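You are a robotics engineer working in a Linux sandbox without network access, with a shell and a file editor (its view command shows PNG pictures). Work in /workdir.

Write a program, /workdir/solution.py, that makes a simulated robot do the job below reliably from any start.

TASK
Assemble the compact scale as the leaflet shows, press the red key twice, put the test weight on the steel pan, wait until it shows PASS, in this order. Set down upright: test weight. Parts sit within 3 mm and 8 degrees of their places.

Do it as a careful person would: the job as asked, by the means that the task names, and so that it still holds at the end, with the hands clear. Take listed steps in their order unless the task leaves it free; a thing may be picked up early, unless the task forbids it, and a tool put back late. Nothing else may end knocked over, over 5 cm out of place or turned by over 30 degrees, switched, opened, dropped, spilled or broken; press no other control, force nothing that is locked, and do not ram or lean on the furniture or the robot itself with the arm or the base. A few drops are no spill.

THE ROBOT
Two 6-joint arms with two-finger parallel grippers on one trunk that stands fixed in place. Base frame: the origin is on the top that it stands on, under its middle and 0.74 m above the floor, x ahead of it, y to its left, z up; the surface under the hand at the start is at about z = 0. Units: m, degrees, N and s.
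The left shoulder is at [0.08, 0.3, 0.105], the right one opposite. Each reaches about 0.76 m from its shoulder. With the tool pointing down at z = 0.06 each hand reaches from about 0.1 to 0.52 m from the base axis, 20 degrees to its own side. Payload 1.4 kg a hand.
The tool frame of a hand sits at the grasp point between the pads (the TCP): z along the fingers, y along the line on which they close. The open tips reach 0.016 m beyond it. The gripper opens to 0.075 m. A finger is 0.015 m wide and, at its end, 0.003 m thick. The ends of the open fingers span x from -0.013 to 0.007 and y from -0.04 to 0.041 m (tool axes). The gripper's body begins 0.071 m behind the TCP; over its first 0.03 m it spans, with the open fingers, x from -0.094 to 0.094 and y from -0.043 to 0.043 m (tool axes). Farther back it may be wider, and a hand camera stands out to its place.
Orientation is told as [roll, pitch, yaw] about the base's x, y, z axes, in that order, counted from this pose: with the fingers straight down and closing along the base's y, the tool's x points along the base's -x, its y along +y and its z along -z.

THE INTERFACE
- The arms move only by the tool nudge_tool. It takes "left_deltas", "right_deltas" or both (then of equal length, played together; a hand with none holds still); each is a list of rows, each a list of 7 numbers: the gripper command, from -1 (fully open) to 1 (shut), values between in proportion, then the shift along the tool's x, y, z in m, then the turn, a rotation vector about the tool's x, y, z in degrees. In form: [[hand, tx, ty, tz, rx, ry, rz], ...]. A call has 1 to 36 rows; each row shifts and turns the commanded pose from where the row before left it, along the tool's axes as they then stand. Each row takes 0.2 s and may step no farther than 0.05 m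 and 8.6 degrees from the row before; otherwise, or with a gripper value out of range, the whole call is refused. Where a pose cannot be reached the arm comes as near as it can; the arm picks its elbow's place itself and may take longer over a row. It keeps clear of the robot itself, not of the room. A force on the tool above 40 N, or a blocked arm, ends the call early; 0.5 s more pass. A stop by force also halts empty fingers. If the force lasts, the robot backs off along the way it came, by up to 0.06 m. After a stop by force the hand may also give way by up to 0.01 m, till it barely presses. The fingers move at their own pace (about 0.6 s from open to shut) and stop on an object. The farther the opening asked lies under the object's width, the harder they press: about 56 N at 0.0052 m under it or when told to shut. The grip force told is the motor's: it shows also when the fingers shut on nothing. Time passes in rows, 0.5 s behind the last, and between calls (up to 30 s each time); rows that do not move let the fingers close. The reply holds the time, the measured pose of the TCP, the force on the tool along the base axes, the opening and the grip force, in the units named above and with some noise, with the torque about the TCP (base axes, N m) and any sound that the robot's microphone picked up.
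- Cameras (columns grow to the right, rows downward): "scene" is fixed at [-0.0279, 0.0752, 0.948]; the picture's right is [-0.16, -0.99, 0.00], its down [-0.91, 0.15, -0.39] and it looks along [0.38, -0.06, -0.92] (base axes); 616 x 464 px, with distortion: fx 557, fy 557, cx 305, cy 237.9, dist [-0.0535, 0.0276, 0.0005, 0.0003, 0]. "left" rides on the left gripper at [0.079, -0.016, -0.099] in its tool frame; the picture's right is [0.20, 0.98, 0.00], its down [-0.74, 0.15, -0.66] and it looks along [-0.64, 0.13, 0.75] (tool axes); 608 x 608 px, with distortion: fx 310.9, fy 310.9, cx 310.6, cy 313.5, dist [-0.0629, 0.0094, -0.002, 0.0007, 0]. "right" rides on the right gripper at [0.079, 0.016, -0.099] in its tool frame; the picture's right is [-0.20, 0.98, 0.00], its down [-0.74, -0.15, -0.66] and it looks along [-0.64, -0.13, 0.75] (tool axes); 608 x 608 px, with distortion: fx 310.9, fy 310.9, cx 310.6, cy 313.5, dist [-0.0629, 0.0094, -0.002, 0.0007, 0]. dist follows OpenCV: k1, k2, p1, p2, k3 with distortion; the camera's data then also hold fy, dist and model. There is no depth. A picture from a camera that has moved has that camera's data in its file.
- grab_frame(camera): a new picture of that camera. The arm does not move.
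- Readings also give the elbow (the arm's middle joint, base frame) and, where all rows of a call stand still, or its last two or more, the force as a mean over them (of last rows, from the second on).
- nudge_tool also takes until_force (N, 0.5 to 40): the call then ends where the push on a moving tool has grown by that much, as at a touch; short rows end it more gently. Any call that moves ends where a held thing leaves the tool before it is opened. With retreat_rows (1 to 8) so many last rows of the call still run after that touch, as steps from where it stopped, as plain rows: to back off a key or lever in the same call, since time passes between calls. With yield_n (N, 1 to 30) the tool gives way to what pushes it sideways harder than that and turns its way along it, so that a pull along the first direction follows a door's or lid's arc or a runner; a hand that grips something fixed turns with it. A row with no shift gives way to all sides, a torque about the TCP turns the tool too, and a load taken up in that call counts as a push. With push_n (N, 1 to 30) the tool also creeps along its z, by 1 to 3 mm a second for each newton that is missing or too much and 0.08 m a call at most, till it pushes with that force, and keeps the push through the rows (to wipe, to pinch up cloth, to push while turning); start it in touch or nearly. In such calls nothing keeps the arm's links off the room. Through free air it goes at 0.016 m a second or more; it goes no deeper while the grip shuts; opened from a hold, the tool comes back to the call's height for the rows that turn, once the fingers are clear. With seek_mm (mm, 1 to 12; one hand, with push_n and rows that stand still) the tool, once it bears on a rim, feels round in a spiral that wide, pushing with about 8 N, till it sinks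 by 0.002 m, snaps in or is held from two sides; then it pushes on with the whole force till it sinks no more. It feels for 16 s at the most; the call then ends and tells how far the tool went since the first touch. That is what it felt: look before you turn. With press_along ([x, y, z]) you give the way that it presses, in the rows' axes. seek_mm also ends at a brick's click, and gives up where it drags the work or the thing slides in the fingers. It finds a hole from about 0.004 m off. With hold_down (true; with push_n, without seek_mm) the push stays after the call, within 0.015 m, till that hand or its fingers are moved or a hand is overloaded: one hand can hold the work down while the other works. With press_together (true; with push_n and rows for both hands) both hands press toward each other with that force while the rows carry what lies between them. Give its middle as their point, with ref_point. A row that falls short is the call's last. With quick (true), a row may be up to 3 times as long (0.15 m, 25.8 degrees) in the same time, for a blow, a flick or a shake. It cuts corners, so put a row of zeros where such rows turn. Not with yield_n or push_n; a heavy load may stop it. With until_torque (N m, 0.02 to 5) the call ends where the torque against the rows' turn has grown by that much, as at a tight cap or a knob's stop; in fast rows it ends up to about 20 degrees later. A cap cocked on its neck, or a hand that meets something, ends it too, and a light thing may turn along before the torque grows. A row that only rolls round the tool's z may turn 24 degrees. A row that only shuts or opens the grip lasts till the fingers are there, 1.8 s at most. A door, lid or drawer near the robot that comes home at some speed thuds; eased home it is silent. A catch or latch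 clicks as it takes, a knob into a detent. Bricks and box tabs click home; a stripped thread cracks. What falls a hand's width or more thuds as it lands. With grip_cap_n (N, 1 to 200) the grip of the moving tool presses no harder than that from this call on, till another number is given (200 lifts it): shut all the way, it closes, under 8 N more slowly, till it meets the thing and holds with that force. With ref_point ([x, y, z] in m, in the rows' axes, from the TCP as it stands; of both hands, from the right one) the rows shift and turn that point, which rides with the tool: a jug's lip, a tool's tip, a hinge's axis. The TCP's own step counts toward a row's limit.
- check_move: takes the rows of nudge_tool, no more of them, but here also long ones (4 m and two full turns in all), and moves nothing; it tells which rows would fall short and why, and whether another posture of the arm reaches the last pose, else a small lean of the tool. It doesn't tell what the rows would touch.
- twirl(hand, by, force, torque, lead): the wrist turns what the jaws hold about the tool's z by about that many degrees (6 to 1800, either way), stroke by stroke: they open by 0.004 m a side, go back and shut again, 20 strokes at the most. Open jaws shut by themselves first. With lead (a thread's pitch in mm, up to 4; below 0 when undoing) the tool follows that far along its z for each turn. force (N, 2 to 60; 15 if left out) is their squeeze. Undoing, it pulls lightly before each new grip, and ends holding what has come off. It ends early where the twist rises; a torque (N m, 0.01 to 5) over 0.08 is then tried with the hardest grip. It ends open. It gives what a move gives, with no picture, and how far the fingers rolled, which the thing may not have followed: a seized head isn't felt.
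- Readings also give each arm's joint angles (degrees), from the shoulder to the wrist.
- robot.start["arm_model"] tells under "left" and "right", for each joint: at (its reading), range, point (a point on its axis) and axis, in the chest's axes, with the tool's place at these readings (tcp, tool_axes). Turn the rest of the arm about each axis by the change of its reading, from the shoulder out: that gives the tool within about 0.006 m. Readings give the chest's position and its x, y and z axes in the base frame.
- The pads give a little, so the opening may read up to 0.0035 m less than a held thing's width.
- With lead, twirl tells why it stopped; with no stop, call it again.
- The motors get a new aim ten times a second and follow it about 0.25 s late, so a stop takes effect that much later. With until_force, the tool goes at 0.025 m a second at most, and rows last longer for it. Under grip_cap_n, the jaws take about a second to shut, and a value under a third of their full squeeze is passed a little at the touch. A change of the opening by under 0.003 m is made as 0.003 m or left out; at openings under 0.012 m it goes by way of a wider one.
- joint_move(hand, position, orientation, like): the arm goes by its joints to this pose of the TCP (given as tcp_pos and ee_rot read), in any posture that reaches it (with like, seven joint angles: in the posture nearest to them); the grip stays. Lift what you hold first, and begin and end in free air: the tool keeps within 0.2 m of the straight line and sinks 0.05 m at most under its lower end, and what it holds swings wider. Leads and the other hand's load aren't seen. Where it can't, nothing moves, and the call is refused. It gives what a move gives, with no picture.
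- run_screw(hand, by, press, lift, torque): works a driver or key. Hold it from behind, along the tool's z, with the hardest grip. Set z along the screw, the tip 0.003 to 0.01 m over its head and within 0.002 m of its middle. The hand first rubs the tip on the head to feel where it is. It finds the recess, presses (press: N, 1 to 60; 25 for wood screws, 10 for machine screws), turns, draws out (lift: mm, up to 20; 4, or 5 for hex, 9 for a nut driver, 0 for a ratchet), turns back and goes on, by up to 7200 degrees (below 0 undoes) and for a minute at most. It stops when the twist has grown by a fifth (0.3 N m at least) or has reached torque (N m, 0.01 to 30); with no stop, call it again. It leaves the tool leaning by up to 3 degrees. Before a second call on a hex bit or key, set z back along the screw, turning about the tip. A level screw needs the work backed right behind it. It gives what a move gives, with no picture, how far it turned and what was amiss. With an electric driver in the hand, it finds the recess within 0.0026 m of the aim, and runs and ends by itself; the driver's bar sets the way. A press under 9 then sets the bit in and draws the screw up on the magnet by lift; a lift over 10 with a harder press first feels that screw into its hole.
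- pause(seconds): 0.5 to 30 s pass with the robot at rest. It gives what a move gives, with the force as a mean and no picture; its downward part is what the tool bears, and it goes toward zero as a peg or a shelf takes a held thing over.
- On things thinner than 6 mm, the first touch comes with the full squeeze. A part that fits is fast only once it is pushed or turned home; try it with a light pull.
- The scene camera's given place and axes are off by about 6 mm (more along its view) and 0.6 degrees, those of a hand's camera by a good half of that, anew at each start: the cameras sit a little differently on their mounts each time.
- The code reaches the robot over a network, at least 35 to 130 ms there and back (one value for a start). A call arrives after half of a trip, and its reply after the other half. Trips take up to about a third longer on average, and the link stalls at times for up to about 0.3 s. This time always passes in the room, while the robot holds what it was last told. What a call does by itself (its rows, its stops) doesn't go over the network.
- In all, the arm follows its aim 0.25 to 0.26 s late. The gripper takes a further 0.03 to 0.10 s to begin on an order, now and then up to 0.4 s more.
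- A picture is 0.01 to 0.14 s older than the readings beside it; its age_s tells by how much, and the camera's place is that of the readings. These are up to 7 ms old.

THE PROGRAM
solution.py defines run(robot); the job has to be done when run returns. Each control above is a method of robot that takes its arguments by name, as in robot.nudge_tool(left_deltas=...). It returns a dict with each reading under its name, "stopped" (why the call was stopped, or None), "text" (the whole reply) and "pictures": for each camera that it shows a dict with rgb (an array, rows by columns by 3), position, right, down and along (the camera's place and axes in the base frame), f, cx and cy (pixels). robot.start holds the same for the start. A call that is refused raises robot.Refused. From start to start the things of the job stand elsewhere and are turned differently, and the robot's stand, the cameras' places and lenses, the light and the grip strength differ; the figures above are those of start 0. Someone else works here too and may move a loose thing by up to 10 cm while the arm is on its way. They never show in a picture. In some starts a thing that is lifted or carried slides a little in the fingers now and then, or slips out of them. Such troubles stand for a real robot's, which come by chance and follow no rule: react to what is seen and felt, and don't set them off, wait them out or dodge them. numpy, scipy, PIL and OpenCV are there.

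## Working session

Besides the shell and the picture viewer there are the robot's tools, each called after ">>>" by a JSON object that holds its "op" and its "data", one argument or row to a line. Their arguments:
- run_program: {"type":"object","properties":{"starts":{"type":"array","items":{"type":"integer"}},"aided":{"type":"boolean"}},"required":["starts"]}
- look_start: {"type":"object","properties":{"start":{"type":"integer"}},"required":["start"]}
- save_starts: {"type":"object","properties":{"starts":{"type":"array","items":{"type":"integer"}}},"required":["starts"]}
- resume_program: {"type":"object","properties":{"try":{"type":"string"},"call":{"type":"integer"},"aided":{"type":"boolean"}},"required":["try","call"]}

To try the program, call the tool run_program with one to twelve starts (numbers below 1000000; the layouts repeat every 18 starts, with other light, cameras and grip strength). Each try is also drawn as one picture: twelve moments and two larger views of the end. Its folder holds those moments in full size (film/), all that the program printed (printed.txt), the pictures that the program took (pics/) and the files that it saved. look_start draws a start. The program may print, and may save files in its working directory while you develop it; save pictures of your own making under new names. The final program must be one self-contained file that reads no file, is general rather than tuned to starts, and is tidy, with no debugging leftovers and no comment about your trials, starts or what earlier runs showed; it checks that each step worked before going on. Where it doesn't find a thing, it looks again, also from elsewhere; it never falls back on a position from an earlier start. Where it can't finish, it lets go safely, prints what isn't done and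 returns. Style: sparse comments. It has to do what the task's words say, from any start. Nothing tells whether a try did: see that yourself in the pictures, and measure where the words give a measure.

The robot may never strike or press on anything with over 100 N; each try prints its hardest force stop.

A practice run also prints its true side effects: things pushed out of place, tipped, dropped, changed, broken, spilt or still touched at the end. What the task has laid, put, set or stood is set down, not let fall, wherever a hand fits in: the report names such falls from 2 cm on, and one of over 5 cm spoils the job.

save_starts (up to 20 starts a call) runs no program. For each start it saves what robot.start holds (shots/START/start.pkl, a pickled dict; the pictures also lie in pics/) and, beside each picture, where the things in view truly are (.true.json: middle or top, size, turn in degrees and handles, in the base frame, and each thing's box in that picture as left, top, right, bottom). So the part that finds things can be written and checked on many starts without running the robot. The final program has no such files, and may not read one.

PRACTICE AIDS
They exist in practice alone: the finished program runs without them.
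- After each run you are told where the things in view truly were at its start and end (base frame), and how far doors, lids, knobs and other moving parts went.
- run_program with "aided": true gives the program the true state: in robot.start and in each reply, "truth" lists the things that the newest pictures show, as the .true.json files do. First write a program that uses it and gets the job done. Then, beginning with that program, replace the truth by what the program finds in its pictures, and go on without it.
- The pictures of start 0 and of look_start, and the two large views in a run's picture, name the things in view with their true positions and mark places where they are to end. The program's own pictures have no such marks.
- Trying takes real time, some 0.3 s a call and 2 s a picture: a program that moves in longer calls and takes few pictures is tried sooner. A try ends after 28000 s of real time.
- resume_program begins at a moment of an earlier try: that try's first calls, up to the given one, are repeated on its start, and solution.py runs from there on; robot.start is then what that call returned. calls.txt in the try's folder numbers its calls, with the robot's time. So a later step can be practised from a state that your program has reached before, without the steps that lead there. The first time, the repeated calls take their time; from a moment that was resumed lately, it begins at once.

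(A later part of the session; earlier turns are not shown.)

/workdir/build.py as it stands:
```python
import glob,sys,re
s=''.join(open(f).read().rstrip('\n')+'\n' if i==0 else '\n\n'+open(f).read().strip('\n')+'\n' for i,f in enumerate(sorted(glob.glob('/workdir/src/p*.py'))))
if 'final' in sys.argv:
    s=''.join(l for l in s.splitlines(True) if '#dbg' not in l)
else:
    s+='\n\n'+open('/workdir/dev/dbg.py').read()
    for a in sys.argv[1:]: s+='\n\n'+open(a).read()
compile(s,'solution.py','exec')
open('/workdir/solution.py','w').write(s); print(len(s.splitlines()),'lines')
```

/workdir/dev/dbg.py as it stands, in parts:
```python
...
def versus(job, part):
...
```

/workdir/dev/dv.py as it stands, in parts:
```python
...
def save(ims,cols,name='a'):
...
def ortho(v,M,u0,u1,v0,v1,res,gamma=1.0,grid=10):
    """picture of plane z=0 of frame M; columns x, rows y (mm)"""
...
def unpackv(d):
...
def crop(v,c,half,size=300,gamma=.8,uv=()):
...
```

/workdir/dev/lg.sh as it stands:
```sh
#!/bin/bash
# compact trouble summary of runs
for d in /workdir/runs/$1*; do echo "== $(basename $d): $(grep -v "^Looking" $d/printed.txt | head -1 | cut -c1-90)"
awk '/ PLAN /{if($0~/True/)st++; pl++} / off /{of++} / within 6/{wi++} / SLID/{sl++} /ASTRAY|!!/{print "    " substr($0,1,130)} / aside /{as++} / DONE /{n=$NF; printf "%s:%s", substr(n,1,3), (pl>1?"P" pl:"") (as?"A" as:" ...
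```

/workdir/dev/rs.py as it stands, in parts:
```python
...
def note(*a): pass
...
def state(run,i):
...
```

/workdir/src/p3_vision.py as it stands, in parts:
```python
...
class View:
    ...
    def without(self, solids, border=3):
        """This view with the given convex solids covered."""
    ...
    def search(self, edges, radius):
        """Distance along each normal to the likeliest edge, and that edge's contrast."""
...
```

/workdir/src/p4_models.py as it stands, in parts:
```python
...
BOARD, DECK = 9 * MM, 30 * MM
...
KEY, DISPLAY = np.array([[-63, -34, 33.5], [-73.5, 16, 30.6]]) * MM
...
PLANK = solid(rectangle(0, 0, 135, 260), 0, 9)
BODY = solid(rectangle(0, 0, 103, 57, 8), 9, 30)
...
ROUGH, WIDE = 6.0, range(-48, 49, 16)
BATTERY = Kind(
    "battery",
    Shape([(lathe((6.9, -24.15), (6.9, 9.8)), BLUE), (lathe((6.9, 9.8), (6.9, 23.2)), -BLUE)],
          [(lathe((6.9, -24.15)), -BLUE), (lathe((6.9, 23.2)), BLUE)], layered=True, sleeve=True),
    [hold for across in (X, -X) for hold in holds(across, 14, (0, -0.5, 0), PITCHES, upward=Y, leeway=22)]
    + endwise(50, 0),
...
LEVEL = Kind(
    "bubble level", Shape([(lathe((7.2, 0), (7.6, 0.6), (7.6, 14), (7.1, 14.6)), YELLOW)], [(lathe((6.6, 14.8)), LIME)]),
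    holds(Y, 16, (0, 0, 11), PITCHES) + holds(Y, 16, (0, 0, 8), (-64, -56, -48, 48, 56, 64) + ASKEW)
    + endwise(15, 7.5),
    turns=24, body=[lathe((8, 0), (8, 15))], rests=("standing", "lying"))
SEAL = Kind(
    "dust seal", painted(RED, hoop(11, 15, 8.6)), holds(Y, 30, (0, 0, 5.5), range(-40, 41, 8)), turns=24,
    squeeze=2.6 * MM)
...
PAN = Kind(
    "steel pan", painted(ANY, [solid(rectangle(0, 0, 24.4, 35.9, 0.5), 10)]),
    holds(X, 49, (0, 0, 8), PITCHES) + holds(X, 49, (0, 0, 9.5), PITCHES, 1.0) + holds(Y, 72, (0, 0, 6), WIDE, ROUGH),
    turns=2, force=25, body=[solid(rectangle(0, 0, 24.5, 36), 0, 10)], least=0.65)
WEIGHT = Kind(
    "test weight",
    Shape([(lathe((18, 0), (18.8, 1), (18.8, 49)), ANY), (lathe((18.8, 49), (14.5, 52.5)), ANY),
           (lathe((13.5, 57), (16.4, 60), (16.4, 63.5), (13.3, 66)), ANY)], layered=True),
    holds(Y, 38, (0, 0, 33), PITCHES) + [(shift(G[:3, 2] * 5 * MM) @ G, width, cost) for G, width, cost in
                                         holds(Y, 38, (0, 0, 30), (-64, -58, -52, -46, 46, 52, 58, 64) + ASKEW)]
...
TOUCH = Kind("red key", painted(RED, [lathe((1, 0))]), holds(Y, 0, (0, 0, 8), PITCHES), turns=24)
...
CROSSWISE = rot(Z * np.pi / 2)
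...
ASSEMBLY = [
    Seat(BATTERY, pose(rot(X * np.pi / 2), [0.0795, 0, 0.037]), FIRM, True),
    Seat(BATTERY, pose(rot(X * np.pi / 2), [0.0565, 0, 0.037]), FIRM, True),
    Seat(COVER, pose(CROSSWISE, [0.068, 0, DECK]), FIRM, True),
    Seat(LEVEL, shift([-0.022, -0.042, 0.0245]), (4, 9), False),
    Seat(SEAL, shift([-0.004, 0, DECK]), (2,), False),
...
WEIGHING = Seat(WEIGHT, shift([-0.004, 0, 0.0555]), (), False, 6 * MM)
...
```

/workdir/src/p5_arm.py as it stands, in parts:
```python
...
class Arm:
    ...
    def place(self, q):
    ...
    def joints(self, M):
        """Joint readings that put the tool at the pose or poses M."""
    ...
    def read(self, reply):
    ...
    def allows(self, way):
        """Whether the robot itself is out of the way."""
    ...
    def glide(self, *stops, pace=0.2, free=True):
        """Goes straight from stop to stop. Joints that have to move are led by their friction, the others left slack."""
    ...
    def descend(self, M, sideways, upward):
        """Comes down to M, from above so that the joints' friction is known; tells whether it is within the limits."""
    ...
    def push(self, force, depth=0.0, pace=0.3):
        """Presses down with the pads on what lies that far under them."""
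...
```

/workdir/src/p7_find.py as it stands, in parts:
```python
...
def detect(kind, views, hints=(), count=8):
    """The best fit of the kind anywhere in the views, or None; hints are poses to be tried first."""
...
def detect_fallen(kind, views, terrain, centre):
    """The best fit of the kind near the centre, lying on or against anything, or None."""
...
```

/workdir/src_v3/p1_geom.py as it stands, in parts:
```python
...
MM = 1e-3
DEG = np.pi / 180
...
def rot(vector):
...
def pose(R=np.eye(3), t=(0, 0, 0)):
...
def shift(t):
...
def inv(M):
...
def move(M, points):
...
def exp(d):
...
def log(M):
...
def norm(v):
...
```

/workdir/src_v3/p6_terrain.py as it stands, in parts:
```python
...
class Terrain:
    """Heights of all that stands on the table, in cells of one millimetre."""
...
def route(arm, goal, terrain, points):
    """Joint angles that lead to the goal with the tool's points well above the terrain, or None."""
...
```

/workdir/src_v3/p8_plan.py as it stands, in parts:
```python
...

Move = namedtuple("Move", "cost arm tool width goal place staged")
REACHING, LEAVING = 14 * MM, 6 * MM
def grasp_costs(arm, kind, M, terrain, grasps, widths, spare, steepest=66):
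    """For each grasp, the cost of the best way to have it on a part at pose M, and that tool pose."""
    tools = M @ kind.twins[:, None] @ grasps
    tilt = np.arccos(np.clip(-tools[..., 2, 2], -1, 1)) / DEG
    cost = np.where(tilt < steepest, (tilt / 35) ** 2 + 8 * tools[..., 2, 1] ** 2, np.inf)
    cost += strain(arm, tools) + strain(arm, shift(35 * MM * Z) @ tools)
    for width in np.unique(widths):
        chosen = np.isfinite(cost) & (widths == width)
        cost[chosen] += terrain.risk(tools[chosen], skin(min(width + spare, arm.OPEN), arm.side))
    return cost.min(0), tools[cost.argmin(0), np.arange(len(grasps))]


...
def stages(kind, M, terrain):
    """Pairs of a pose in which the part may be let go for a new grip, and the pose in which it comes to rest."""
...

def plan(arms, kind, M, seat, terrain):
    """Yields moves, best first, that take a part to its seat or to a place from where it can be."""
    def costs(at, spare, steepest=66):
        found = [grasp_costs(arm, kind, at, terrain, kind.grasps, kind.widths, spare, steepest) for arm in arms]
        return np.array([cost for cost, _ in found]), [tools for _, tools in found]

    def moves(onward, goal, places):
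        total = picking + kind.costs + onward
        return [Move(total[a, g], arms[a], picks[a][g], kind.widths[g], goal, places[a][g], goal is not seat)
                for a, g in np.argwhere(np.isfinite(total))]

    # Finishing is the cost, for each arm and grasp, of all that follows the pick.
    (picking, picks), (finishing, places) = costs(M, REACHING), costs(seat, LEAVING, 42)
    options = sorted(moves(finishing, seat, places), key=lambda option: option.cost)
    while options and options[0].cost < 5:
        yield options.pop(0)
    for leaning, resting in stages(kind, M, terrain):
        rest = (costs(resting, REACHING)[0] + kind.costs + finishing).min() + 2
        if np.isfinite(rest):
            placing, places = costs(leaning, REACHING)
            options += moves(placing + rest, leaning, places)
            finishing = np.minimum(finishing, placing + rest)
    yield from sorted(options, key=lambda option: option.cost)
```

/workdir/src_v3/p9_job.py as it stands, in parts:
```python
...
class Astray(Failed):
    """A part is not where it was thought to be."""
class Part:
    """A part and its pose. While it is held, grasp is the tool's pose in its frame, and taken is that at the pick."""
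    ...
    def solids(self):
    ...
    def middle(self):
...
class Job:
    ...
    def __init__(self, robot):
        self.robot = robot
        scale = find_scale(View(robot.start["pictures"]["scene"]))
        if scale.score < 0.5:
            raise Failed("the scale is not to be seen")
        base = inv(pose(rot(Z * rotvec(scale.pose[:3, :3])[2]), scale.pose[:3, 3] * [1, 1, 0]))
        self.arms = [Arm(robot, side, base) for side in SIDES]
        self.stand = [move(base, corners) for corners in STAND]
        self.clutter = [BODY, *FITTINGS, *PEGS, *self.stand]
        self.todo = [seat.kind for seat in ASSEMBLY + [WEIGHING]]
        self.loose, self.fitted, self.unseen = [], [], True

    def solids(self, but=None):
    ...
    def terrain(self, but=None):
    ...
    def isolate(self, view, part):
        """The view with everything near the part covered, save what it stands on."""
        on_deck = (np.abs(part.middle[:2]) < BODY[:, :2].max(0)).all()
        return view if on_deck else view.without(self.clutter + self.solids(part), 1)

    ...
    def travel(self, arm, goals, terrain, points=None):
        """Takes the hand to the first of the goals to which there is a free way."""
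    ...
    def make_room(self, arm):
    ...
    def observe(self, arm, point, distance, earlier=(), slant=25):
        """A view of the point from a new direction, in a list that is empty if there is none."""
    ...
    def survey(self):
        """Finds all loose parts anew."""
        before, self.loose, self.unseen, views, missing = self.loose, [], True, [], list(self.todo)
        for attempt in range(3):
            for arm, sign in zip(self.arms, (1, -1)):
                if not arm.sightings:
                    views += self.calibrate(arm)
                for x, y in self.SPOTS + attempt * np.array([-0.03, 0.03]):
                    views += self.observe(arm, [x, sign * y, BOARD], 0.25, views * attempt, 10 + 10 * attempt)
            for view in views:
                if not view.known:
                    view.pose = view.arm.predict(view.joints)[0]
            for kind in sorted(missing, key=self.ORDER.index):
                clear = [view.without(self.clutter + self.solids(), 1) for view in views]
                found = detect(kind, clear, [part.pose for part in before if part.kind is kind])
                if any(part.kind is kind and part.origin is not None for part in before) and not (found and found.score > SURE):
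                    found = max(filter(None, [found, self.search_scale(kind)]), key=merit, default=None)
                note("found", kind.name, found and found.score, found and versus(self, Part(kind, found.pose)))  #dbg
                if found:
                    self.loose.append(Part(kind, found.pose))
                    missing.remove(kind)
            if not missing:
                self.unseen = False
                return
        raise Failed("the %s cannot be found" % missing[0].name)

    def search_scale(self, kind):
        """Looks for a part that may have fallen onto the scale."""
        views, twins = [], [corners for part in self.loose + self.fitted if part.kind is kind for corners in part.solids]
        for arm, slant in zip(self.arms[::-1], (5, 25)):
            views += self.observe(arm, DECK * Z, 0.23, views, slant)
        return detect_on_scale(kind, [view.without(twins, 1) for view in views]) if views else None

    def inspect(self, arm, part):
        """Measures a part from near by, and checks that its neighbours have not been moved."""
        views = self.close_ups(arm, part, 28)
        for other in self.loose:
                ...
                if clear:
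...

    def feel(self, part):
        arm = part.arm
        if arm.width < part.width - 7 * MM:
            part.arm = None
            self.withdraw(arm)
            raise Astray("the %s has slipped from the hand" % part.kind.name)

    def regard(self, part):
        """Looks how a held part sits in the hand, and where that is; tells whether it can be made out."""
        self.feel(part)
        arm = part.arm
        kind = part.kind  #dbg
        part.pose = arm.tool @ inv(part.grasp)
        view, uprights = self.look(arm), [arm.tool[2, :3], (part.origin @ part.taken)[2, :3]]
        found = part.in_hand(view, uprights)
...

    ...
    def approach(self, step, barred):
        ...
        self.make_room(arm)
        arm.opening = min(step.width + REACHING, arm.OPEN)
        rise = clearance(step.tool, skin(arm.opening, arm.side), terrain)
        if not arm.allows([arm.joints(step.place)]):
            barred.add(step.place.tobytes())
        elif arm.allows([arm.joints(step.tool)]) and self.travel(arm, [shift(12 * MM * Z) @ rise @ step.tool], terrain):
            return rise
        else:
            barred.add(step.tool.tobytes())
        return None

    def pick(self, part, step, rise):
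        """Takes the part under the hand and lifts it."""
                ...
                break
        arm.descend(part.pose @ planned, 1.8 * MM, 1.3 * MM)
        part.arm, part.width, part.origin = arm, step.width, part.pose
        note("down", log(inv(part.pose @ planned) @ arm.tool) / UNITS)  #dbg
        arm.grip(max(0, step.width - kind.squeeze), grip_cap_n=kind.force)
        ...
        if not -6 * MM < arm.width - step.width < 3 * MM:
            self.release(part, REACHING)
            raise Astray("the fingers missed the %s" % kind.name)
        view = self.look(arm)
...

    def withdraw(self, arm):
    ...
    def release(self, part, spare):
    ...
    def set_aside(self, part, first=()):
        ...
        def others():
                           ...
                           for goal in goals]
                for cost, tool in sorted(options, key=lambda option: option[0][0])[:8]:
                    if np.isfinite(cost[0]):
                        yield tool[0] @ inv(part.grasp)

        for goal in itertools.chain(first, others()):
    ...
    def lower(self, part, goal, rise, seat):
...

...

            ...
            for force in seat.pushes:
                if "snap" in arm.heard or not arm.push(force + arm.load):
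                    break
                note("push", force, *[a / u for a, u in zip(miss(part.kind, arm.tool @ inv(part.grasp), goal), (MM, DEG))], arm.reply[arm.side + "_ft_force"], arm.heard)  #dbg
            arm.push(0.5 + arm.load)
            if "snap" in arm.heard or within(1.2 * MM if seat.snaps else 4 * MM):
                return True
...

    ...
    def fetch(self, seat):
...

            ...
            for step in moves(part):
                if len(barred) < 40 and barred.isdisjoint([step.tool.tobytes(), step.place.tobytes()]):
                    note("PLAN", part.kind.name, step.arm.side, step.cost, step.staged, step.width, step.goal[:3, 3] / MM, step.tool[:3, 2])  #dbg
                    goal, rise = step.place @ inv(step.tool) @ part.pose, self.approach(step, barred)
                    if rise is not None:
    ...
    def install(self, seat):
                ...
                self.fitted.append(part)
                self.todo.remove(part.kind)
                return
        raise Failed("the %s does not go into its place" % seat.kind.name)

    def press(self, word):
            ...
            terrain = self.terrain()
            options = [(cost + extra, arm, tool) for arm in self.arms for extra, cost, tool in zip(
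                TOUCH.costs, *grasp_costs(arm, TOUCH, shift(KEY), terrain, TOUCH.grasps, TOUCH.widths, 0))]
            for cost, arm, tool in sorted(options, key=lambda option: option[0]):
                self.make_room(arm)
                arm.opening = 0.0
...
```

```bash
cd /workdir && cat > dev/ed.py <<'E'
def sub(f,a,b,n=1):
    f=f if '/' in f else __import__('glob').glob('/workdir/src/p%s_*.py'%f)[0]
    s=open(f).read(); assert s.count(a)>=1,(f,a); assert n==0 or s.count(a)==n,(f,a,s.count(a)); open(f,'w').write(s.replace(a,b))
def span(f,a,b,new):
    f=__import__('glob').glob('/workdir/src/p%s_*.py'%f)[0]
    s=open(f).read(); assert s.count(a)==1,(a,s.count(a)); i=s.index(a); j=s.index(b,i) if b else len(s); open(f,'w').write(s[:i]+new+s[j:])
E
cd dev && python3 - <<'E'
from ed import *
sub('8','''"cost arm tool width goal place staged")''','''"cost arm tool width spare place staged")''')
sub('8','''    """For each grasp, the cost of the best way to have it on a part at pose M, and that tool pose."""''','''    """Costs and tool poses of the grasps on a part at pose M, with one row for each of the part's twins."""''')
sub('8','''    return cost.min(0), tools[cost.argmin(0), np.arange(len(grasps))]''','''    return cost, tools''')
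span('8','def plan(',None,'''def plan(arms, kind, M, seat, terrain):
    """Yields moves, best first, that take a part to its seat or to a place from where it can be."""
    def costs(at, spare, steepest=66):
        found = [grasp_costs(arm, kind, at, terrain, kind.grasps, kind.widths, spare, steepest) for arm in arms]
        return np.array([cost for cost, _ in found]), found[0][1]

    def moves(onward, places, staged):
        onward = np.where(onward <= np.sort(onward, 1)[:, 1:2], onward, np.inf)
        total = picking[:, :, None] + kind.costs + onward[:, None]
        return [Move(total[a, t, end, g], arms[a], picks[t, g], kind.widths[g], spares[a, t, g], places[end, g], staged)
                for a, t, end, g in np.argwhere(np.isfinite(total))]

    (roomy, picks), (tight, _) = costs(M, REACHING), costs(M, LEAVING)
    picking, spares = np.minimum(roomy, tight + 4), np.where(roomy < tight + 4, REACHING, LEAVING)
    # Finishing is the cost, for each arm and grasp, of all that follows the pick.
    finishing, places = costs(seat, LEAVING, 42)
    finishing[..., kind.costs >= ROUGH] = np.inf
    options, finishing = sorted(moves(finishing, places, False), key=lambda option: option.cost), finishing.min(1)
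    while options and options[0].cost < 5:
        yield options.pop(0)
    for leaning, resting in stages(kind, M, terrain):
        rest = (costs(resting, REACHING)[0].min(1) + kind.costs + finishing).min() + 2
        if np.isfinite(rest):
            placing, places = costs(leaning, REACHING)
            options += moves(placing + rest, places, True)
            finishing = np.minimum(finishing, placing.min(1) + rest)
    yield from sorted(options, key=lambda option: option.cost)
''')
sub('9','''        on_deck = (np.abs(part.middle[:2]) < BODY[:, :2].max(0)).all()
''','''        corners = move(part.pose, part.kind.corners)
        on_deck = ((np.abs(corners[:, :2]) < BODY[:, :2].max(0) + 4 * MM).all(1) & (corners[:, 2] > DECK - 4 * MM)).any()
''')
sub('9','''        self.loose, self.fitted, self.unseen = [], [], True
''','''        self.loose, self.fitted, self.unseen, self.handled = [], [], True, None
''')
span('9','            for kind in sorted(missing, key=self.ORDER.index):','            if not missing:','''            for kind in sorted(missing, key=lambda kind: (kind is handled, self.ORDER.index(kind))):
                clear = [view.without(self.clutter + self.solids(), 1) for view in views]
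                found = detect(kind, clear, [part.pose for part in before if part.kind is kind])
                if kind is handled and not (found and found.score > 0.9):
                    note("flat", kind.name, found and found.score, found and versus(self, Part(kind, found.pose)))  #dbg
                    point = [self.handled.middle, [-0.06, 0, 0], [0.06, 0, 0]][attempt]
                    found = max(filter(None, [found, self.search(kind, point)]), key=merit, default=None)
                note("found", kind.name, found and found.score, found and versus(self, Part(kind, found.pose)))  #dbg
                if found:
                    self.loose.append(Part(kind, found.pose))
                    missing.remove(kind)
''')
sub('9','''        for attempt in range(3):
            for arm, sign in''','''        handled = self.handled and self.handled.kind
        for attempt in range(3):
            for arm, sign in''')
span('9','    def search_scale(','    def inspect(','''    def search(self, kind, point):
        """Looks closely for a part that may have fallen onto or against something near the point."""
        views, point = [], np.r_[point[:2], DECK]
        for slant in (8, 32, 32, 32):
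            views += self.observe(self.arms[int(point[1] < 0)], point, 0.22, views, slant)
        note("search", point / MM, len(views))  #dbg
        return detect_fallen(kind, views, Terrain([PLANK, *self.clutter, *self.solids()]), point) if views else None

''')
span('9','    def feel(','    def regard(','''    def feel(self, part):
        arm = part.arm
        part.pose = arm.tool @ inv(part.grasp)
        if arm.emptied or arm.width < part.width - 7 * MM:
            part.arm = None
            self.withdraw(arm)
            raise Astray("the %s has slipped from the hand" % part.kind.name)

''')
sub('9','''        kind = part.kind  #dbg
        part.pose = arm.tool @ inv(part.grasp)
''','''        kind = part.kind  #dbg
''')
sub('9','arm.opening = min(step.width + REACHING, arm.OPEN)','arm.opening = min(step.width + step.spare, arm.OPEN)')
sub('9','''        if not arm.allows([arm.joints(step.place)]):
            barred.add(step.place.tobytes())
        elif arm.allows([arm.joints(step.tool)]) and self.travel(arm, [shift(12 * MM * Z) @ rise @ step.tool], terrain):
            return rise
        else:
            barred.add(step.tool.tobytes())
''','''        if not arm.allows([arm.joints(step.place)]):
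            barred.add((arm, step.place.tobytes()))
        elif arm.allows([arm.joints(step.tool)]) and self.travel(arm, [shift(12 * MM * Z) @ rise @ step.tool], terrain):
            return rise
        else:
            barred.add((arm, step.tool.tobytes()))
''')
sub('9','''                if len(barred) < 40 and barred.isdisjoint([step.tool.tobytes(), step.place.tobytes()]):
                    note("PLAN", part.kind.name, step.arm.side, step.cost, step.staged, step.width, step.goal[:3, 3] / MM, step.tool[:3, 2])  #dbg
''','''                if len(barred) < 150 and barred.isdisjoint((step.arm, M.tobytes()) for M in (step.tool, step.place)):
                    note("PLAN", part.kind.name, step.arm.side, step.cost, step.staged, step.width / MM, step.spare / MM, step.place[:3, 3] / MM, step.tool[:3, 2])  #dbg
''')
sub('9','''        arm.descend(part.pose @ planned, 1.8 * MM, 1.3 * MM)
        part.arm, part.width, part.origin = arm, step.width, part.pose
''','''        arm.descend(part.pose @ planned, 1.8 * MM, 1.3 * MM)
        part.arm, part.width, part.origin, self.handled, arm.emptied = arm, step.width, part.pose, part, False
''')
sub('9','''            self.release(part, REACHING)
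            raise Astray("the fingers missed''','''            self.release(part, step.spare)
            raise Astray("the fingers missed''')
sub('9','''                for cost, tool in sorted(options, key=lambda option: option[0][0])[:8]:
                    if np.isfinite(cost[0]):
                        yield tool[0] @ inv(part.grasp)
''','''                for cost, tools in sorted(options, key=lambda option: option[0].min())[:8]:
                    if np.isfinite(cost).any():
                        yield tools[cost.argmin(), 0] @ inv(part.grasp)
''')
sub('9','''            arm.push(0.5 + arm.load)
''','''            if seat.pushes:
                arm.push(0.5)
            else:
                arm.glide(shift(-1.5 * MM * Z) @ goal @ part.grasp, free=False)
''')
sub('9','not arm.push(force + arm.load):','not arm.push(force):')
sub('9','''                self.todo.remove(part.kind)
''','''                self.todo.remove(part.kind)
                self.handled = None
''')
sub('9','''            options = [(cost + extra, arm, tool) for arm in self.arms for extra, cost, tool in zip(
                TOUCH.costs, *grasp_costs(arm, TOUCH, shift(KEY), terrain, TOUCH.grasps, TOUCH.widths, 0))]
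            for cost, arm, tool in sorted(options, key=lambda option: option[0]):
''','''            options = []
            for arm in self.arms:
                costs, tools = grasp_costs(arm, TOUCH, shift(KEY), terrain, TOUCH.grasps, TOUCH.widths, 0)
                options += zip((costs + TOUCH.costs).ravel(), itertools.repeat(arm), tools.reshape(-1, 4, 4))
            for cost, arm, tool in sorted(options, key=lambda option: option[0])[:60]:
''')
E
cat > e_drop.py <<'E'
# ---- induced drops: DROPS maps start signature to kinds
_rng = np.random.default_rng()
_travel = Job.travel
_pending = None
def _travel2(self, arm, goals, terrain, points=None):
    global _pending
    if _pending is None:
        names = [s.kind.name for s in ASSEMBLY[1:]] + ['test weight']
        _pending = list(_rng.choice(names, NDROPS, replace=False, p=np.array(ODDS) / sum(ODDS)))
    part = next((p for p in self.loose if p.arm is arm), None)
    if part is None or part.kind.name not in _pending or norm(goals[0][:2, 3]) > 0.1 or (part.kind is BATTERY and not self.fitted and _rng.random() < .5):
        return _travel(self, arm, goals, terrain, points)
    self.make_room(arm)
    way = route(arm, goals[0], terrain, points)
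    if way is None: return False
    _pending.remove(part.kind.name)
    rows = arm.rows(way, 1.0); M = arm.tool; near = []
    for k, r in enumerate(rows):
        M = M @ exp(np.r_[np.array(r[4:]) * DEG, r[1:4]]); c = move(M @ inv(part.grasp), part.kind.middle)
        if (np.abs(c[:2]) < [0.125, 0.08]).all(): near.append((k, c))
    w = np.array([1 + 200 * norm(c - near[max(i - 1, 0)][1]) for i, (k, c) in enumerate(near)])
    k, c = near[_rng.choice(len(near), p=w / w.sum())]
    rows = rows[:k + 2]
    for r in rows[k:]: r[0] = max(-1, 1 - 2 * (part.width + 0.012) / arm.OPEN)
    while rows:
        reply = self.robot.nudge_tool(**{arm.side + "_deltas": rows[:36]}); rows = rows[36:]
    arm.read(reply); arm.aim, arm.unsure, arm.emptied, arm.parked = arm.q.copy(), 10.0, True, False
    note("!! INDUCED", part.kind.name, c / MM)
    return False
Job.travel = _travel2
NDROPS, ODDS = 4, [1, 1, 1, 1, 1, 1, 1, 1]
E
cd .. && python3 build.py dev/e_drop.py && cd dev && cat > rs3.py <<'E'
from rs import *
job,arm,part,v=state('026_start12',52)
part=[p for p in job.loose if p.kind is SEAL][0]; T=job.terrain(part); t=time.time()
ms=list(plan(job.arms,SEAL,part.pose,ASSEMBLY[4].pose,T)); print(len(ms),len({m.tool.tobytes() for m in ms}),time.time()-t)
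for run,i,k,seat in (('025_start6',-1,LEVEL,ASSEMBLY[3]),('025_start4',119,WEIGHT,WEIGHING),('025_start1',60,LEVEL,ASSEMBLY[3])):
    D=pickle.load(open(f'/workdir/runs/{run}/log.pkl','rb')); i=i%len(D['V'])
    job,arm,part,v=state(run,i)
    part=[p for p in job.loose if p.kind is k][0]; t=time.time()
    ms=list(plan(job.arms,k,part.pose,seat.pose,job.terrain(part))); print(run,len(ms),len({m.tool.tobytes() for m in ms}),round(time.time()-t,1),ms[0].cost,ms[0].staged)
job,arm,part,v=state('026_start9',101)
job.loose=[p for p in job.loose if p.kind not in (PAN,)]
M=pose(rot(X*45*DEG)@CROSSWISE,[.023,-.065,.0305])@shift(-PAN.middle)
for m in itertools.islice(plan(job.arms,PAN,M,ASSEMBLY[7].pose,job.terrain()),3): print(m.arm.side,m.cost,m.width,m.spare,m.staged,m.tool[:3,2],m.place[:3,3])
E
python3 rs3.py
```

```text
1762 lines
374 10 0.2853825092315674
025_start6 1162 23 5.9 8.69143700643835 True
025_start4 2096 47 2.3 7.069595509956895 True
025_start1 936 20 5.8 5.631491534549807 True
right 11.01026880629518 0.07200000000000001 0.014 True [-0.          0.48480962 -0.87461971] [ 0.00803695 -0.1325999   0.02687795]
right 11.01026880629518 0.07200000000000001 0.014 True [-0.          0.48480962 -0.87461971] [ 0.01196305 -0.1394001   0.02687795]
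right 11.01026880629518 0.07200000000000001 0.014 True [-0.          0.48480962 -0.87461971] [ 0.0065999  -0.13403695  0.02687795]
```

>>> {"op": "run_program", "data": {
  "starts": [12,15,16,17],
  "aided": true
}}

```text
start 12: the program ran to its end; ended at 1106 s after 702 calls; force stops 0; side effects: none; picture: runs/028_start12/film.png
truly, at the start (base frame, m): dust seal middle [0.18, 0.233, 0.013], turned -91.0 degrees; steel pan middle [0.406, -0.139, 0.014], turned 151.0 degrees; pan guard middle [0.415, -0.259, 0.017], turned 120.0 degrees; penlight battery middle [0.175, 0.015, 0.014], turned 160.0 degrees; penlight battery middle [0.185, 0.091, 0.016], turned -159.0 degrees; battery cover middle [0.422, 0.124, 0.018], turned -4.0 degrees; bubble level middle [0.279, 0.179, 0.017], turned 178.0 degrees; pan support middle [0.186, -0.106, 0.016], turned -59.0 degrees; red key middle [0.255, -0.032, 0.031], slid to -0.0 (shut 0.0, open 0.002); test weight middle [0.281, -0.186, 0.042], turned 34.0 degrees; steel pan top [0.406, -0.139, 0.019], turned 151.0 degrees; compact scale middle [0.318, 0.002, 0.03], turned -90.0 degrees; leaflet middle [0.573, 0.04, 0.133], turned -91.0 degrees; scale job board middle [0.318, 0.002, 0.012], turned -90.0 degrees; grey key middle [0.232, -0.032, 0.031], slid to -0.0 (shut 0.0, open 0.002); duster middle [0.568, 0.702, 0.021], its own corners [[0.507, 0.675, 0.001], [0.473, 0.751, 0.004], [0.582, 0.651, 0.042], [0.623, 0.618, 0.001]], 21% lying open
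truly, at the end (base frame, m): steel pan middle [0.314, 0.002, 0.05], turned 90.0 degrees; pan guard middle [0.314, 0.002, 0.038], turned 90.0 degrees; battery cover middle [0.386, 0.002, 0.038], turned -90.0 degrees; bubble level middle [0.296, -0.04, 0.032], turned -127.0 degrees; red key middle [0.255, -0.032, 0.031], slid to -0.0 (shut 0.0, open 0.002); test weight middle [0.312, 0.003, 0.088], turned -76.0 degrees; steel pan top [0.314, 0.002, 0.055], turned 90.0 degrees; compact scale middle [0.318, 0.002, 0.03], turned -90.0 degrees; leaflet middle [0.573, 0.04, 0.133], turned -91.0 degrees; scale job board middle [0.318, 0.002, 0.012], turned -90.0 degrees; grey key middle [0.232, -0.032, 0.031], slid to -0.0 (shut 0.0, open 0.002); duster middle [0.568, 0.702, 0.021], its own corners [[0.507, 0.675, 0.001], [0.473, 0.751, 0.004], [0.582, 0.651, 0.042], [0.623, 0.618, 0.001]], 21% lying open
truly, parts that move: red key slides from 0 (shut) to 2 (open) mm: -0 at the start, -0 to 1.5 on the way, -0 at the end; grey key slides from 0 (shut) to 2 (open) mm: -0 at the start, -0 to -0 on the way, -0 at the end
Looking again: the battery cover has slipped from the hand.
Looking again: the bubble level has slipped from the hand.
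Looking again: the pan support has slipped from the hand.
Looking again: the steel pan has slipped from the hand.
The scale is assembled and shows PASS.
calls 702 views 191 t 1105.9 real 1569

start 15: the program ran to its end; ended at 508 s after 301 calls; force stops 0; side effects: none; picture: runs/028_start15/film.png
truly, at the start (base frame, m): dust seal middle [0.238, 0.201, 0.014], turned -127.0 degrees; steel pan middle [0.389, -0.15, 0.014], turned 87.0 degrees; pan guard middle [0.415, -0.318, 0.016], turned -88.0 degrees; penlight battery middle [0.234, -0.046, 0.016], turned 69.0 degrees; penlight battery middle [0.236, 0.077, 0.016], turned 162.0 degrees; battery cover middle [0.445, 0.143, 0.018], turned -22.0 degrees; bubble level middle [0.361, 0.069, 0.017], turned -163.0 degrees; pan support middle [0.221, -0.263, 0.009], turned 179.0 degrees; red key middle [0.305, -0.082, 0.031], slid to -0.0 (shut 0.0, open 0.002); test weight middle [0.321, -0.222, 0.042], turned -50.0 degrees; steel pan top [0.389, -0.15, 0.019], turned 87.0 degrees; compact scale middle [0.368, -0.048, 0.03], turned -90.0 degrees; grey key middle [0.282, -0.082, 0.031], slid to -0.0 (shut 0.0, open 0.002); scale job board middle [0.368, -0.048, 0.012], turned -90.0 degrees; leaflet middle [0.618, -0.087, 0.133], turned -90.0 degrees; duster middle [0.618, 0.652, 0.021], its own corners [[0.557, 0.625, 0.001], [0.523, 0.701, 0.004], [0.632, 0.601, 0.042], [0.673, 0.568, 0.001]], 21% lying open
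truly, at the end (base frame, m): dust seal middle [0.238, 0.201, 0.014], turned -127.0 degrees; steel pan middle [0.389, -0.15, 0.014], turned 87.0 degrees; pan guard middle [0.454, -0.371, 0.009], turned -91.0 degrees; penlight battery middle [0.447, -0.048, 0.036], turned -90.0 degrees; penlight battery middle [0.424, -0.048, 0.036], turned -90.0 degrees; battery cover middle [0.468, 0.003, 0.033], turned -63.0 degrees; bubble level middle [0.361, 0.069, 0.017], turned -163.0 degrees; pan support middle [0.221, -0.263, 0.009], turned 179.0 degrees; red key middle [0.305, -0.082, 0.031], slid to -0.0 (shut 0.0, open 0.002); test weight middle [0.321, -0.222, 0.042], turned -50.0 degrees; steel pan top [0.389, -0.15, 0.019], turned 87.0 degrees; compact scale middle [0.368, -0.048, 0.03], turned -90.0 degrees; grey key middle [0.282, -0.082, 0.031], slid to -0.0 (shut 0.0, open 0.002); scale job board middle [0.368, -0.048, 0.012], turned -90.0 degrees; leaflet middle [0.618, -0.087, 0.133], turned -90.0 degrees; duster middle [0.618, 0.652, 0.021], its own corners [[0.557, 0.625, 0.001], [0.523, 0.701, 0.004], [0.632, 0.601, 0.042], [0.673, 0.568, 0.001]], 21% lying open
truly, parts that move: red key slides from 0 (shut) to 2 (open) mm: -0 at the start, -0 to -0 on the way, -0 at the end; grey key slides from 0 (shut) to 2 (open) mm: -0 at the start, -0 to -0 on the way, -0 at the end
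Looking again: the battery has slipped from the hand.
Looking again: the battery cover has slipped from the hand.
Stopped: there is no way to take the battery cover. Not done: fit the battery cover; fit the bubble level; fit the dust seal; fit the pan guard; fit the pan support; fit the steel pan; press the red key; press the red key again; put the test weight on the pan; wait for PASS.
calls 301 views 81 t 508.4 real 644

start 16: the program ran to its end; ended at 1709 s after 1041 calls; force stops 0; side effects: none; picture: runs/028_start16/film.png
truly, at the start (base frame, m): dust seal middle [0.247, 0.229, 0.014], turned -173.0 degrees; steel pan middle [0.339, -0.146, 0.014], turned 167.0 degrees; pan guard middle [0.419, -0.262, 0.017], turned -10.0 degrees; penlight battery middle [0.178, 0.121, 0.015], turned -5.0 degrees; penlight battery middle [0.308, 0.103, 0.016], turned 89.0 degrees; battery cover middle [0.402, 0.127, 0.018], turned 117.0 degrees; bubble level middle [0.235, 0.081, 0.017], turned 174.0 degrees; pan support middle [0.251, -0.213, 0.016], turned -12.0 degrees; red key middle [0.255, -0.032, 0.031], slid to -0.0 (shut 0.0, open 0.002); test weight middle [0.123, -0.132, 0.019], turned -91.0 degrees; steel pan top [0.339, -0.146, 0.019], turned 167.0 degrees; compact scale middle [0.318, 0.002, 0.03], turned -90.0 degrees; scale job board middle [0.318, 0.002, 0.012], turned -90.0 degrees; grey key middle [0.232, -0.032, 0.031], slid to -0.0 (shut 0.0, open 0.002); leaflet middle [0.586, 0.014, 0.133], turned -90.0 degrees; duster middle [0.568, 0.702, 0.021], its own corners [[0.507, 0.675, 0.001], [0.473, 0.751, 0.004], [0.582, 0.651, 0.042], [0.623, 0.618, 0.001]], 21% lying open
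truly, at the end (base frame, m): steel pan middle [0.314, 0.002, 0.05], turned 90.0 degrees; pan guard middle [0.314, 0.002, 0.038], turned 90.0 degrees; battery cover middle [0.386, 0.002, 0.038], turned 90.0 degrees; bubble level middle [0.296, -0.04, 0.031], turned -98.0 degrees; red key middle [0.255, -0.032, 0.031], slid to -0.0 (shut 0.0, open 0.002); test weight middle [0.313, 0.003, 0.088], turned -88.0 degrees; steel pan top [0.314, 0.002, 0.055], turned -90.0 degrees; compact scale middle [0.318, 0.002, 0.03], turned -90.0 degrees; scale job board middle [0.318, 0.002, 0.012], turned -90.0 degrees; grey key middle [0.232, -0.032, 0.031], slid to -0.0 (shut 0.0, open 0.002); leaflet middle [0.586, 0.014, 0.133], turned -90.0 degrees; duster middle [0.568, 0.702, 0.021], its own corners [[0.507, 0.675, 0.001], [0.473, 0.751, 0.004], [0.582, 0.651, 0.042], [0.623, 0.618, 0.001]], 21% lying open
truly, parts that move: red key slides from 0 (shut) to 2 (open) mm: -0 at the start, -0 to 1.5 on the way, -0 at the end; grey key slides from 0 (shut) to 2 (open) mm: -0 at the start, -0 to -0 on the way, -0 at the end
Looking again: the bubble level is not where it was.
Looking again: the battery cover has slipped from the hand.
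Looking again: the pan guard has slipped from the hand.
Looking again: the pan support has slipped from the hand.
Looking again: the pan support is not where it was.
Looking again: the pan support is not under the hand.
Looking again: the pan support is not where it was.
Looking again: the test weight has slipped from the hand.
Looking again: the test weight is not where it was.
Stopped: the display does not show PASS. Not done: wait for PASS.
calls 1041 views 288 t 1708.8 real 2578

start 17: the program ran to its end; ended at 1104 s after 674 calls; force stops 0; side effects: cs weight was dropped, not set down; picture: runs/028_start17/film.png
truly, at the start (base frame, m): dust seal middle [0.285, 0.252, 0.014], turned -4.0 degrees; steel pan middle [0.413, -0.123, 0.014], turned -90.0 degrees; pan guard middle [0.395, -0.231, 0.018], turned -163.0 degrees; penlight battery middle [0.307, 0.199, 0.016], turned -174.0 degrees; penlight battery middle [0.236, 0.163, 0.016], turned 4.0 degrees; battery cover middle [0.429, 0.12, 0.018], turned -177.0 degrees; bubble level middle [0.239, -0.089, 0.017], turned 13.0 degrees; pan support middle [0.32, -0.115, 0.016], turned 157.0 degrees; red key middle [0.305, -0.032, 0.031], slid to -0.0 (shut 0.0, open 0.002); test weight middle [0.252, 0.102, 0.042], turned 130.0 degrees; steel pan top [0.413, -0.123, 0.019], turned -90.0 degrees; compact scale middle [0.368, 0.002, 0.03], turned -90.0 degrees; grey key middle [0.282, -0.032, 0.031], slid to -0.0 (shut 0.0, open 0.002); scale job board middle [0.368, 0.002, 0.012], turned -90.0 degrees; leaflet middle [0.634, 0.006, 0.133], turned -90.0 degrees
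truly, at the end (base frame, m): steel pan middle [0.364, 0.005, 0.053], turned -90.0 degrees; pan guard middle [0.364, 0.002, 0.038], turned 90.0 degrees; battery cover middle [0.436, 0.002, 0.038], turned 90.0 degrees; bubble level middle [0.346, -0.041, 0.032], turned -43.0 degrees; pan support middle [0.364, 0.002, 0.046], turned 90.0 degrees; red key middle [0.305, -0.033, 0.031], slid to -0.0 (shut 0.0, open 0.002); test weight middle [0.334, 0.094, 0.03], turned -137.0 degrees; steel pan top [0.364, 0.006, 0.058], turned -90.0 degrees; compact scale middle [0.368, 0.002, 0.03], turned -90.0 degrees; grey key middle [0.282, -0.033, 0.031], slid to -0.0 (shut 0.0, open 0.002); scale job board middle [0.368, 0.002, 0.012], turned -90.0 degrees; leaflet middle [0.634, 0.006, 0.133], turned -90.0 degrees
truly, parts that move: red key slides from 0 (shut) to 2 (open) mm: -0 at the start, -0 to 1.5 on the way, -0 at the end; grey key slides from 0 (shut) to 2 (open) mm: -0 at the start, -0 to -0 on the way, -0 at the end
Looking again: the battery has slipped from the hand.
Looking again: the battery cover has slipped from the hand.
Looking again: the pan guard has slipped from the hand.
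Looking again: the test weight has slipped from the hand.
Stopped: there is no way to take the test weight. Not done: put the test weight on the pan; wait for PASS.
calls 674 views 181 t 1103.5 real 1489
```

```bash
cd /workdir && bash dev/lg.sh 028 && grep -h "INDUCED\| flat \| search " -A1 runs/028_start*/log.txt | grep -v "^--" | grep "INDUCED\|flat\|found" | cut -c1-120
```

```text
== 028_start12: The scale is assembled and shows PASS.
bat: bat:     c152 v40 !! INDUCED battery cover [77.4 -7.2 60.3]
    c153 v40 ASTRAY the battery cover has slipped from the hand
cov:P2     c251 v67 !! INDUCED bubble level [-12.8 -44.3 54.5]
    c252 v67 ASTRAY the bubble level has slipped from the hand
lev:P3A1 sea: gua:     c454 v123 !! INDUCED pan support [-99.6 -70.1 63.0]
    c455 v123 ASTRAY the pan support has slipped from the hand
sup:P2     c553 v149 !! INDUCED steel pan [7.0 -23.4 90.0]
    c554 v149 ASTRAY the steel pan has slipped from the hand
pan:P2 wei:o3  | rest P0 A0 o0 w0 S0
== 028_start15: Stopped: there is no way to take the battery cover. Not done: fit the battery cover; fit t
    c82 v24 !! INDUCED battery [76.9 -9.3 80.6]
    c83 v24 ASTRAY the battery has slipped from the hand
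bat:P2 bat:P2A1o3     c251 v66 !! INDUCED battery cover [74.7 35.0 64.5]
    c252 v66 ASTRAY the battery cover has slipped from the hand
 | rest P1 A0 o0 w0 S0
== 028_start16: Stopped: the display does not show PASS. Not done: wait for PASS.
bat:     c126 v34 ASTRAY the bubble level is not where it was
bat:P2A1     c208 v56 !! INDUCED battery cover [68.4 20.6 59.3]
    c209 v56 ASTRAY the battery cover has slipped from the hand
cov:P2 lev: sea:     c378 v101 !! INDUCED pan guard [16.1 5.5 132.7]
    c379 v101 ASTRAY the pan guard has slipped from the hand
gua:P2     c483 v130 !! INDUCED pan support [-8.3 -47.4 69.1]
    c484 v130 ASTRAY the pan support has slipped from the hand
    c538 v146 ASTRAY the pan support is not where it was
    c596 v163 ASTRAY the pan support is not under the hand
    c648 v179 ASTRAY the pan support is not where it was
sup:P3 pan:     c829 v225 !! INDUCED test weight [-2.2 2.9 96.7]
    c830 v225 ASTRAY the test weight has slipped from the hand
    c884 v241 ASTRAY the test weight is not where it was
wei:P4A2  | rest P0 A0 o0 w0 S0
== 028_start17: Stopped: there is no way to take the test weight. Not done: put the test weight on the pan
bat:     c137 v37 !! INDUCED battery [30.8 8.6 59.1]
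    c138 v37 ASTRAY the battery has slipped from the hand
bat:P3A1o4w2     c250 v67 !! INDUCED battery cover [55.6 63.8 63.7]
    c251 v67 ASTRAY the battery cover has slipped from the hand
cov:P2 lev: sea:     c429 v115 !! INDUCED pan guard [-15.3 7.7 65.0]
    c430 v115 ASTRAY the pan guard has slipped from the hand
gua:P2 sup: pan:     c623 v166 !! INDUCED test weight [0.8 2.2 105.7]
    c624 v166 ASTRAY the test weight has slipped from the hand
 | rest P1 A0 o0 w0 S0
c152 v40 !! INDUCED battery cover [77.4 -7.2 60.3]
c185 v50 flat battery cover None None
c199 v54 found battery cover 0.76 err[0.0 -0.4 0.9] tilt 13
c251 v67 !! INDUCED bubble level [-12.8 -44.3 54.5]
c284 v77 flat bubble level None None
c296 v81 found bubble level 0.85 err[-0.2 -0.0 0.1] tilt 90
c454 v123 !! INDUCED pan support [-99.6 -70.1 63.0]
c487 v133 flat pan support 0.78 err[-0.0 -0.1 1.2] tilt 22
c499 v137 found pan support 0.78 err[-0.0 -0.1 1.2] tilt 22
c553 v149 !! INDUCED steel pan [7.0 -23.4 90.0]
c588 v159 flat steel pan None None
c600 v163 found steel pan 0.96 err[-0.1 0.4 0.3] tilt 31
c82 v24 !! INDUCED battery [76.9 -9.3 80.6]
c117 v34 flat battery None None
c131 v38 found battery 0.92 err[-0.1 0.1 0.9] tilt 38
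c251 v66 !! INDUCED battery cover [74.7 35.0 64.5]
c284 v76 flat battery cover None None
c299 v80 found battery cover 0.65 err[-0.6 0.9 -0.2] tilt 45
c208 v56 !! INDUCED battery cover [68.4 20.6 59.3]
c241 v66 flat battery cover 0.84 err[1.7 -2.0 -4.5] tilt 23
c255 v70 found battery cover 0.84 err[1.7 -2.0 -4.5] tilt 23
c378 v101 !! INDUCED pan guard [16.1 5.5 132.7]
c413 v111 flat pan guard None None
c425 v115 found pan guard 0.76 err[0.4 -0.2 0.8] tilt 4
c483 v130 !! INDUCED pan support [-8.3 -47.4 69.1]
c518 v140 flat pan support 0.70 err[0.1 -0.1 -0.0] tilt 18
c530 v144 found pan support 0.70 err[0.1 -0.1 -0.0] tilt 18
c570 v156 flat pan support 0.71 err[0.2 0.1 -0.7] tilt 18
c582 v160 found pan support 0.71 err[0.2 0.1 -0.7] tilt 18
c628 v173 flat pan support 0.70 err[0.1 -0.2 0.1] tilt 18
c640 v177 found pan support 0.70 err[0.1 -0.2 0.1] tilt 18
c680 v189 flat pan support 0.63 err[0.0 -0.1 0.2] tilt 18
c692 v193 found pan support 0.69 err[-0.3 -0.1 0.9] tilt 18
c829 v225 !! INDUCED test weight [-2.2 2.9 96.7]
c864 v235 flat test weight 0.48 err[146.4 5.5 -54.3] tilt 0
c878 v239 found test weight 0.48 err[337.4 -0.5 14.7] tilt 90
c916 v251 flat test weight 0.58 err[-1.6 -0.1 -2.5] tilt 90
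c930 v255 found test weight 0.58 err[-1.6 -0.1 -2.5] tilt 90
c137 v37 !! INDUCED battery [30.8 8.6 59.1]
c170 v47 flat battery None None
c185 v51 found battery 0.86 err[0.1 0.3 1.1] tilt 167
c250 v67 !! INDUCED battery cover [55.6 63.8 63.7]
c283 v77 flat battery cover 0.88 err[0.5 -0.0 -0.5] tilt 23
c297 v81 found battery cover 0.88 err[0.5 -0.0 -0.5] tilt 23
c429 v115 !! INDUCED pan guard [-15.3 7.7 65.0]
c464 v125 flat pan guard None None
c476 v129 found pan guard 0.64 err[-0.1 -0.1 0.3] tilt 4
c623 v166 !! INDUCED test weight [0.8 2.2 105.7]
c658 v176 flat test weight 0.60 err[-0.4 -1.7 -13.0] tilt 97
c672 v180 found test weight 0.60 err[-0.4 -1.7 -13.0] tilt 97
```

```bash
cd /workdir && cat dev/dsp.py; grep -n "display\|pressing" runs/028_start16/log.txt | cut -c1-90 | head -30; cd dev; python3 - <<'E'
from sv import *
D=pickle.load(open('/workdir/runs/028_start16/log.pkl','rb')); ims=[]
for i in (221,225,236,237,252,253,270,280):
    v=unpackv(D['V'][i]); im=ortho(v,shift([0,0,.0306]),-100,-45,-20,50,.35,.8,0); im=np.ascontiguousarray(np.rot90(im,1)[:,::-1]); cv2.putText(im,str(i),(3,14),0,.5,(255,255,0)); ims.append(im)
save(ims,4,'b')
ims=[]
for run,idx,c in (('028_start15',(77,78,79),[.1,.051,.033]),('028_start17',(177,178,179),[-.034,.092,.03]),('028_start16',(141,145,146),[-.008,-.075,.02])):
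    D=pickle.load(open(f'/workdir/runs/{run}/log.pkl','rb'))
    for i in idx: ims.append(crop(unpackv(D['V'][i]),np.array(c),100,330,.8))
save(ims,3)
E
```

```text
from sv import *
D=pickle.load(open(glob.glob(f'/workdir/runs/{sys.argv[1]}*/log.pkl')[0],'rb')); ims=[]
for i in range(int(sys.argv[2]),int(sys.argv[3])):
    v=unpackv(D['V'][i]); im=ortho(v,shift([0,0,.0306]),-92,-55,-16,48,.25,.8,0).transpose(1,0,2)[::-1,::-1].copy()
    cv2.putText(im,'%d %s'%(i,read_display(v)),(3,14),0,.5,(255,255,0)); ims.append(im)
save(ims,5)
286:c766 v211 pressing 4 [-2.7 3.1 -7.9] [0.4 -0.4 4.9] click
287:c770 v212 display CAL CAL
289:c775 v213 pressing 4 [-1.3 2.6 -7.6] [-0.2 -1.0 5.6] click
290:c779 v214 display SOOO SOOO
352:c1001 v272 display PASS SOOO
353:c1003 v273 display PASS SOOO
354:c1005 v274 display PASS SOOO
355:c1008 v275 display PASS SOOO
356:c1010 v276 display PASS SOOO
357:c1012 v277 display PASS SOOO
358:c1016 v278 display PASS SOOO
359:c1018 v279 display PASS SOOO
360:c1023 v280 display PASS SOOO
361:c1025 v281 display PASS SOOO
362:c1027 v282 display PASS SOOO
363:c1030 v283 display PASS SOOO
364:c1032 v284 display PASS SOOO
365:c1034 v285 display PASS SOOO
366:c1037 v286 display PASS SOOO
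367:c1039 v287 display PASS SOOO
```

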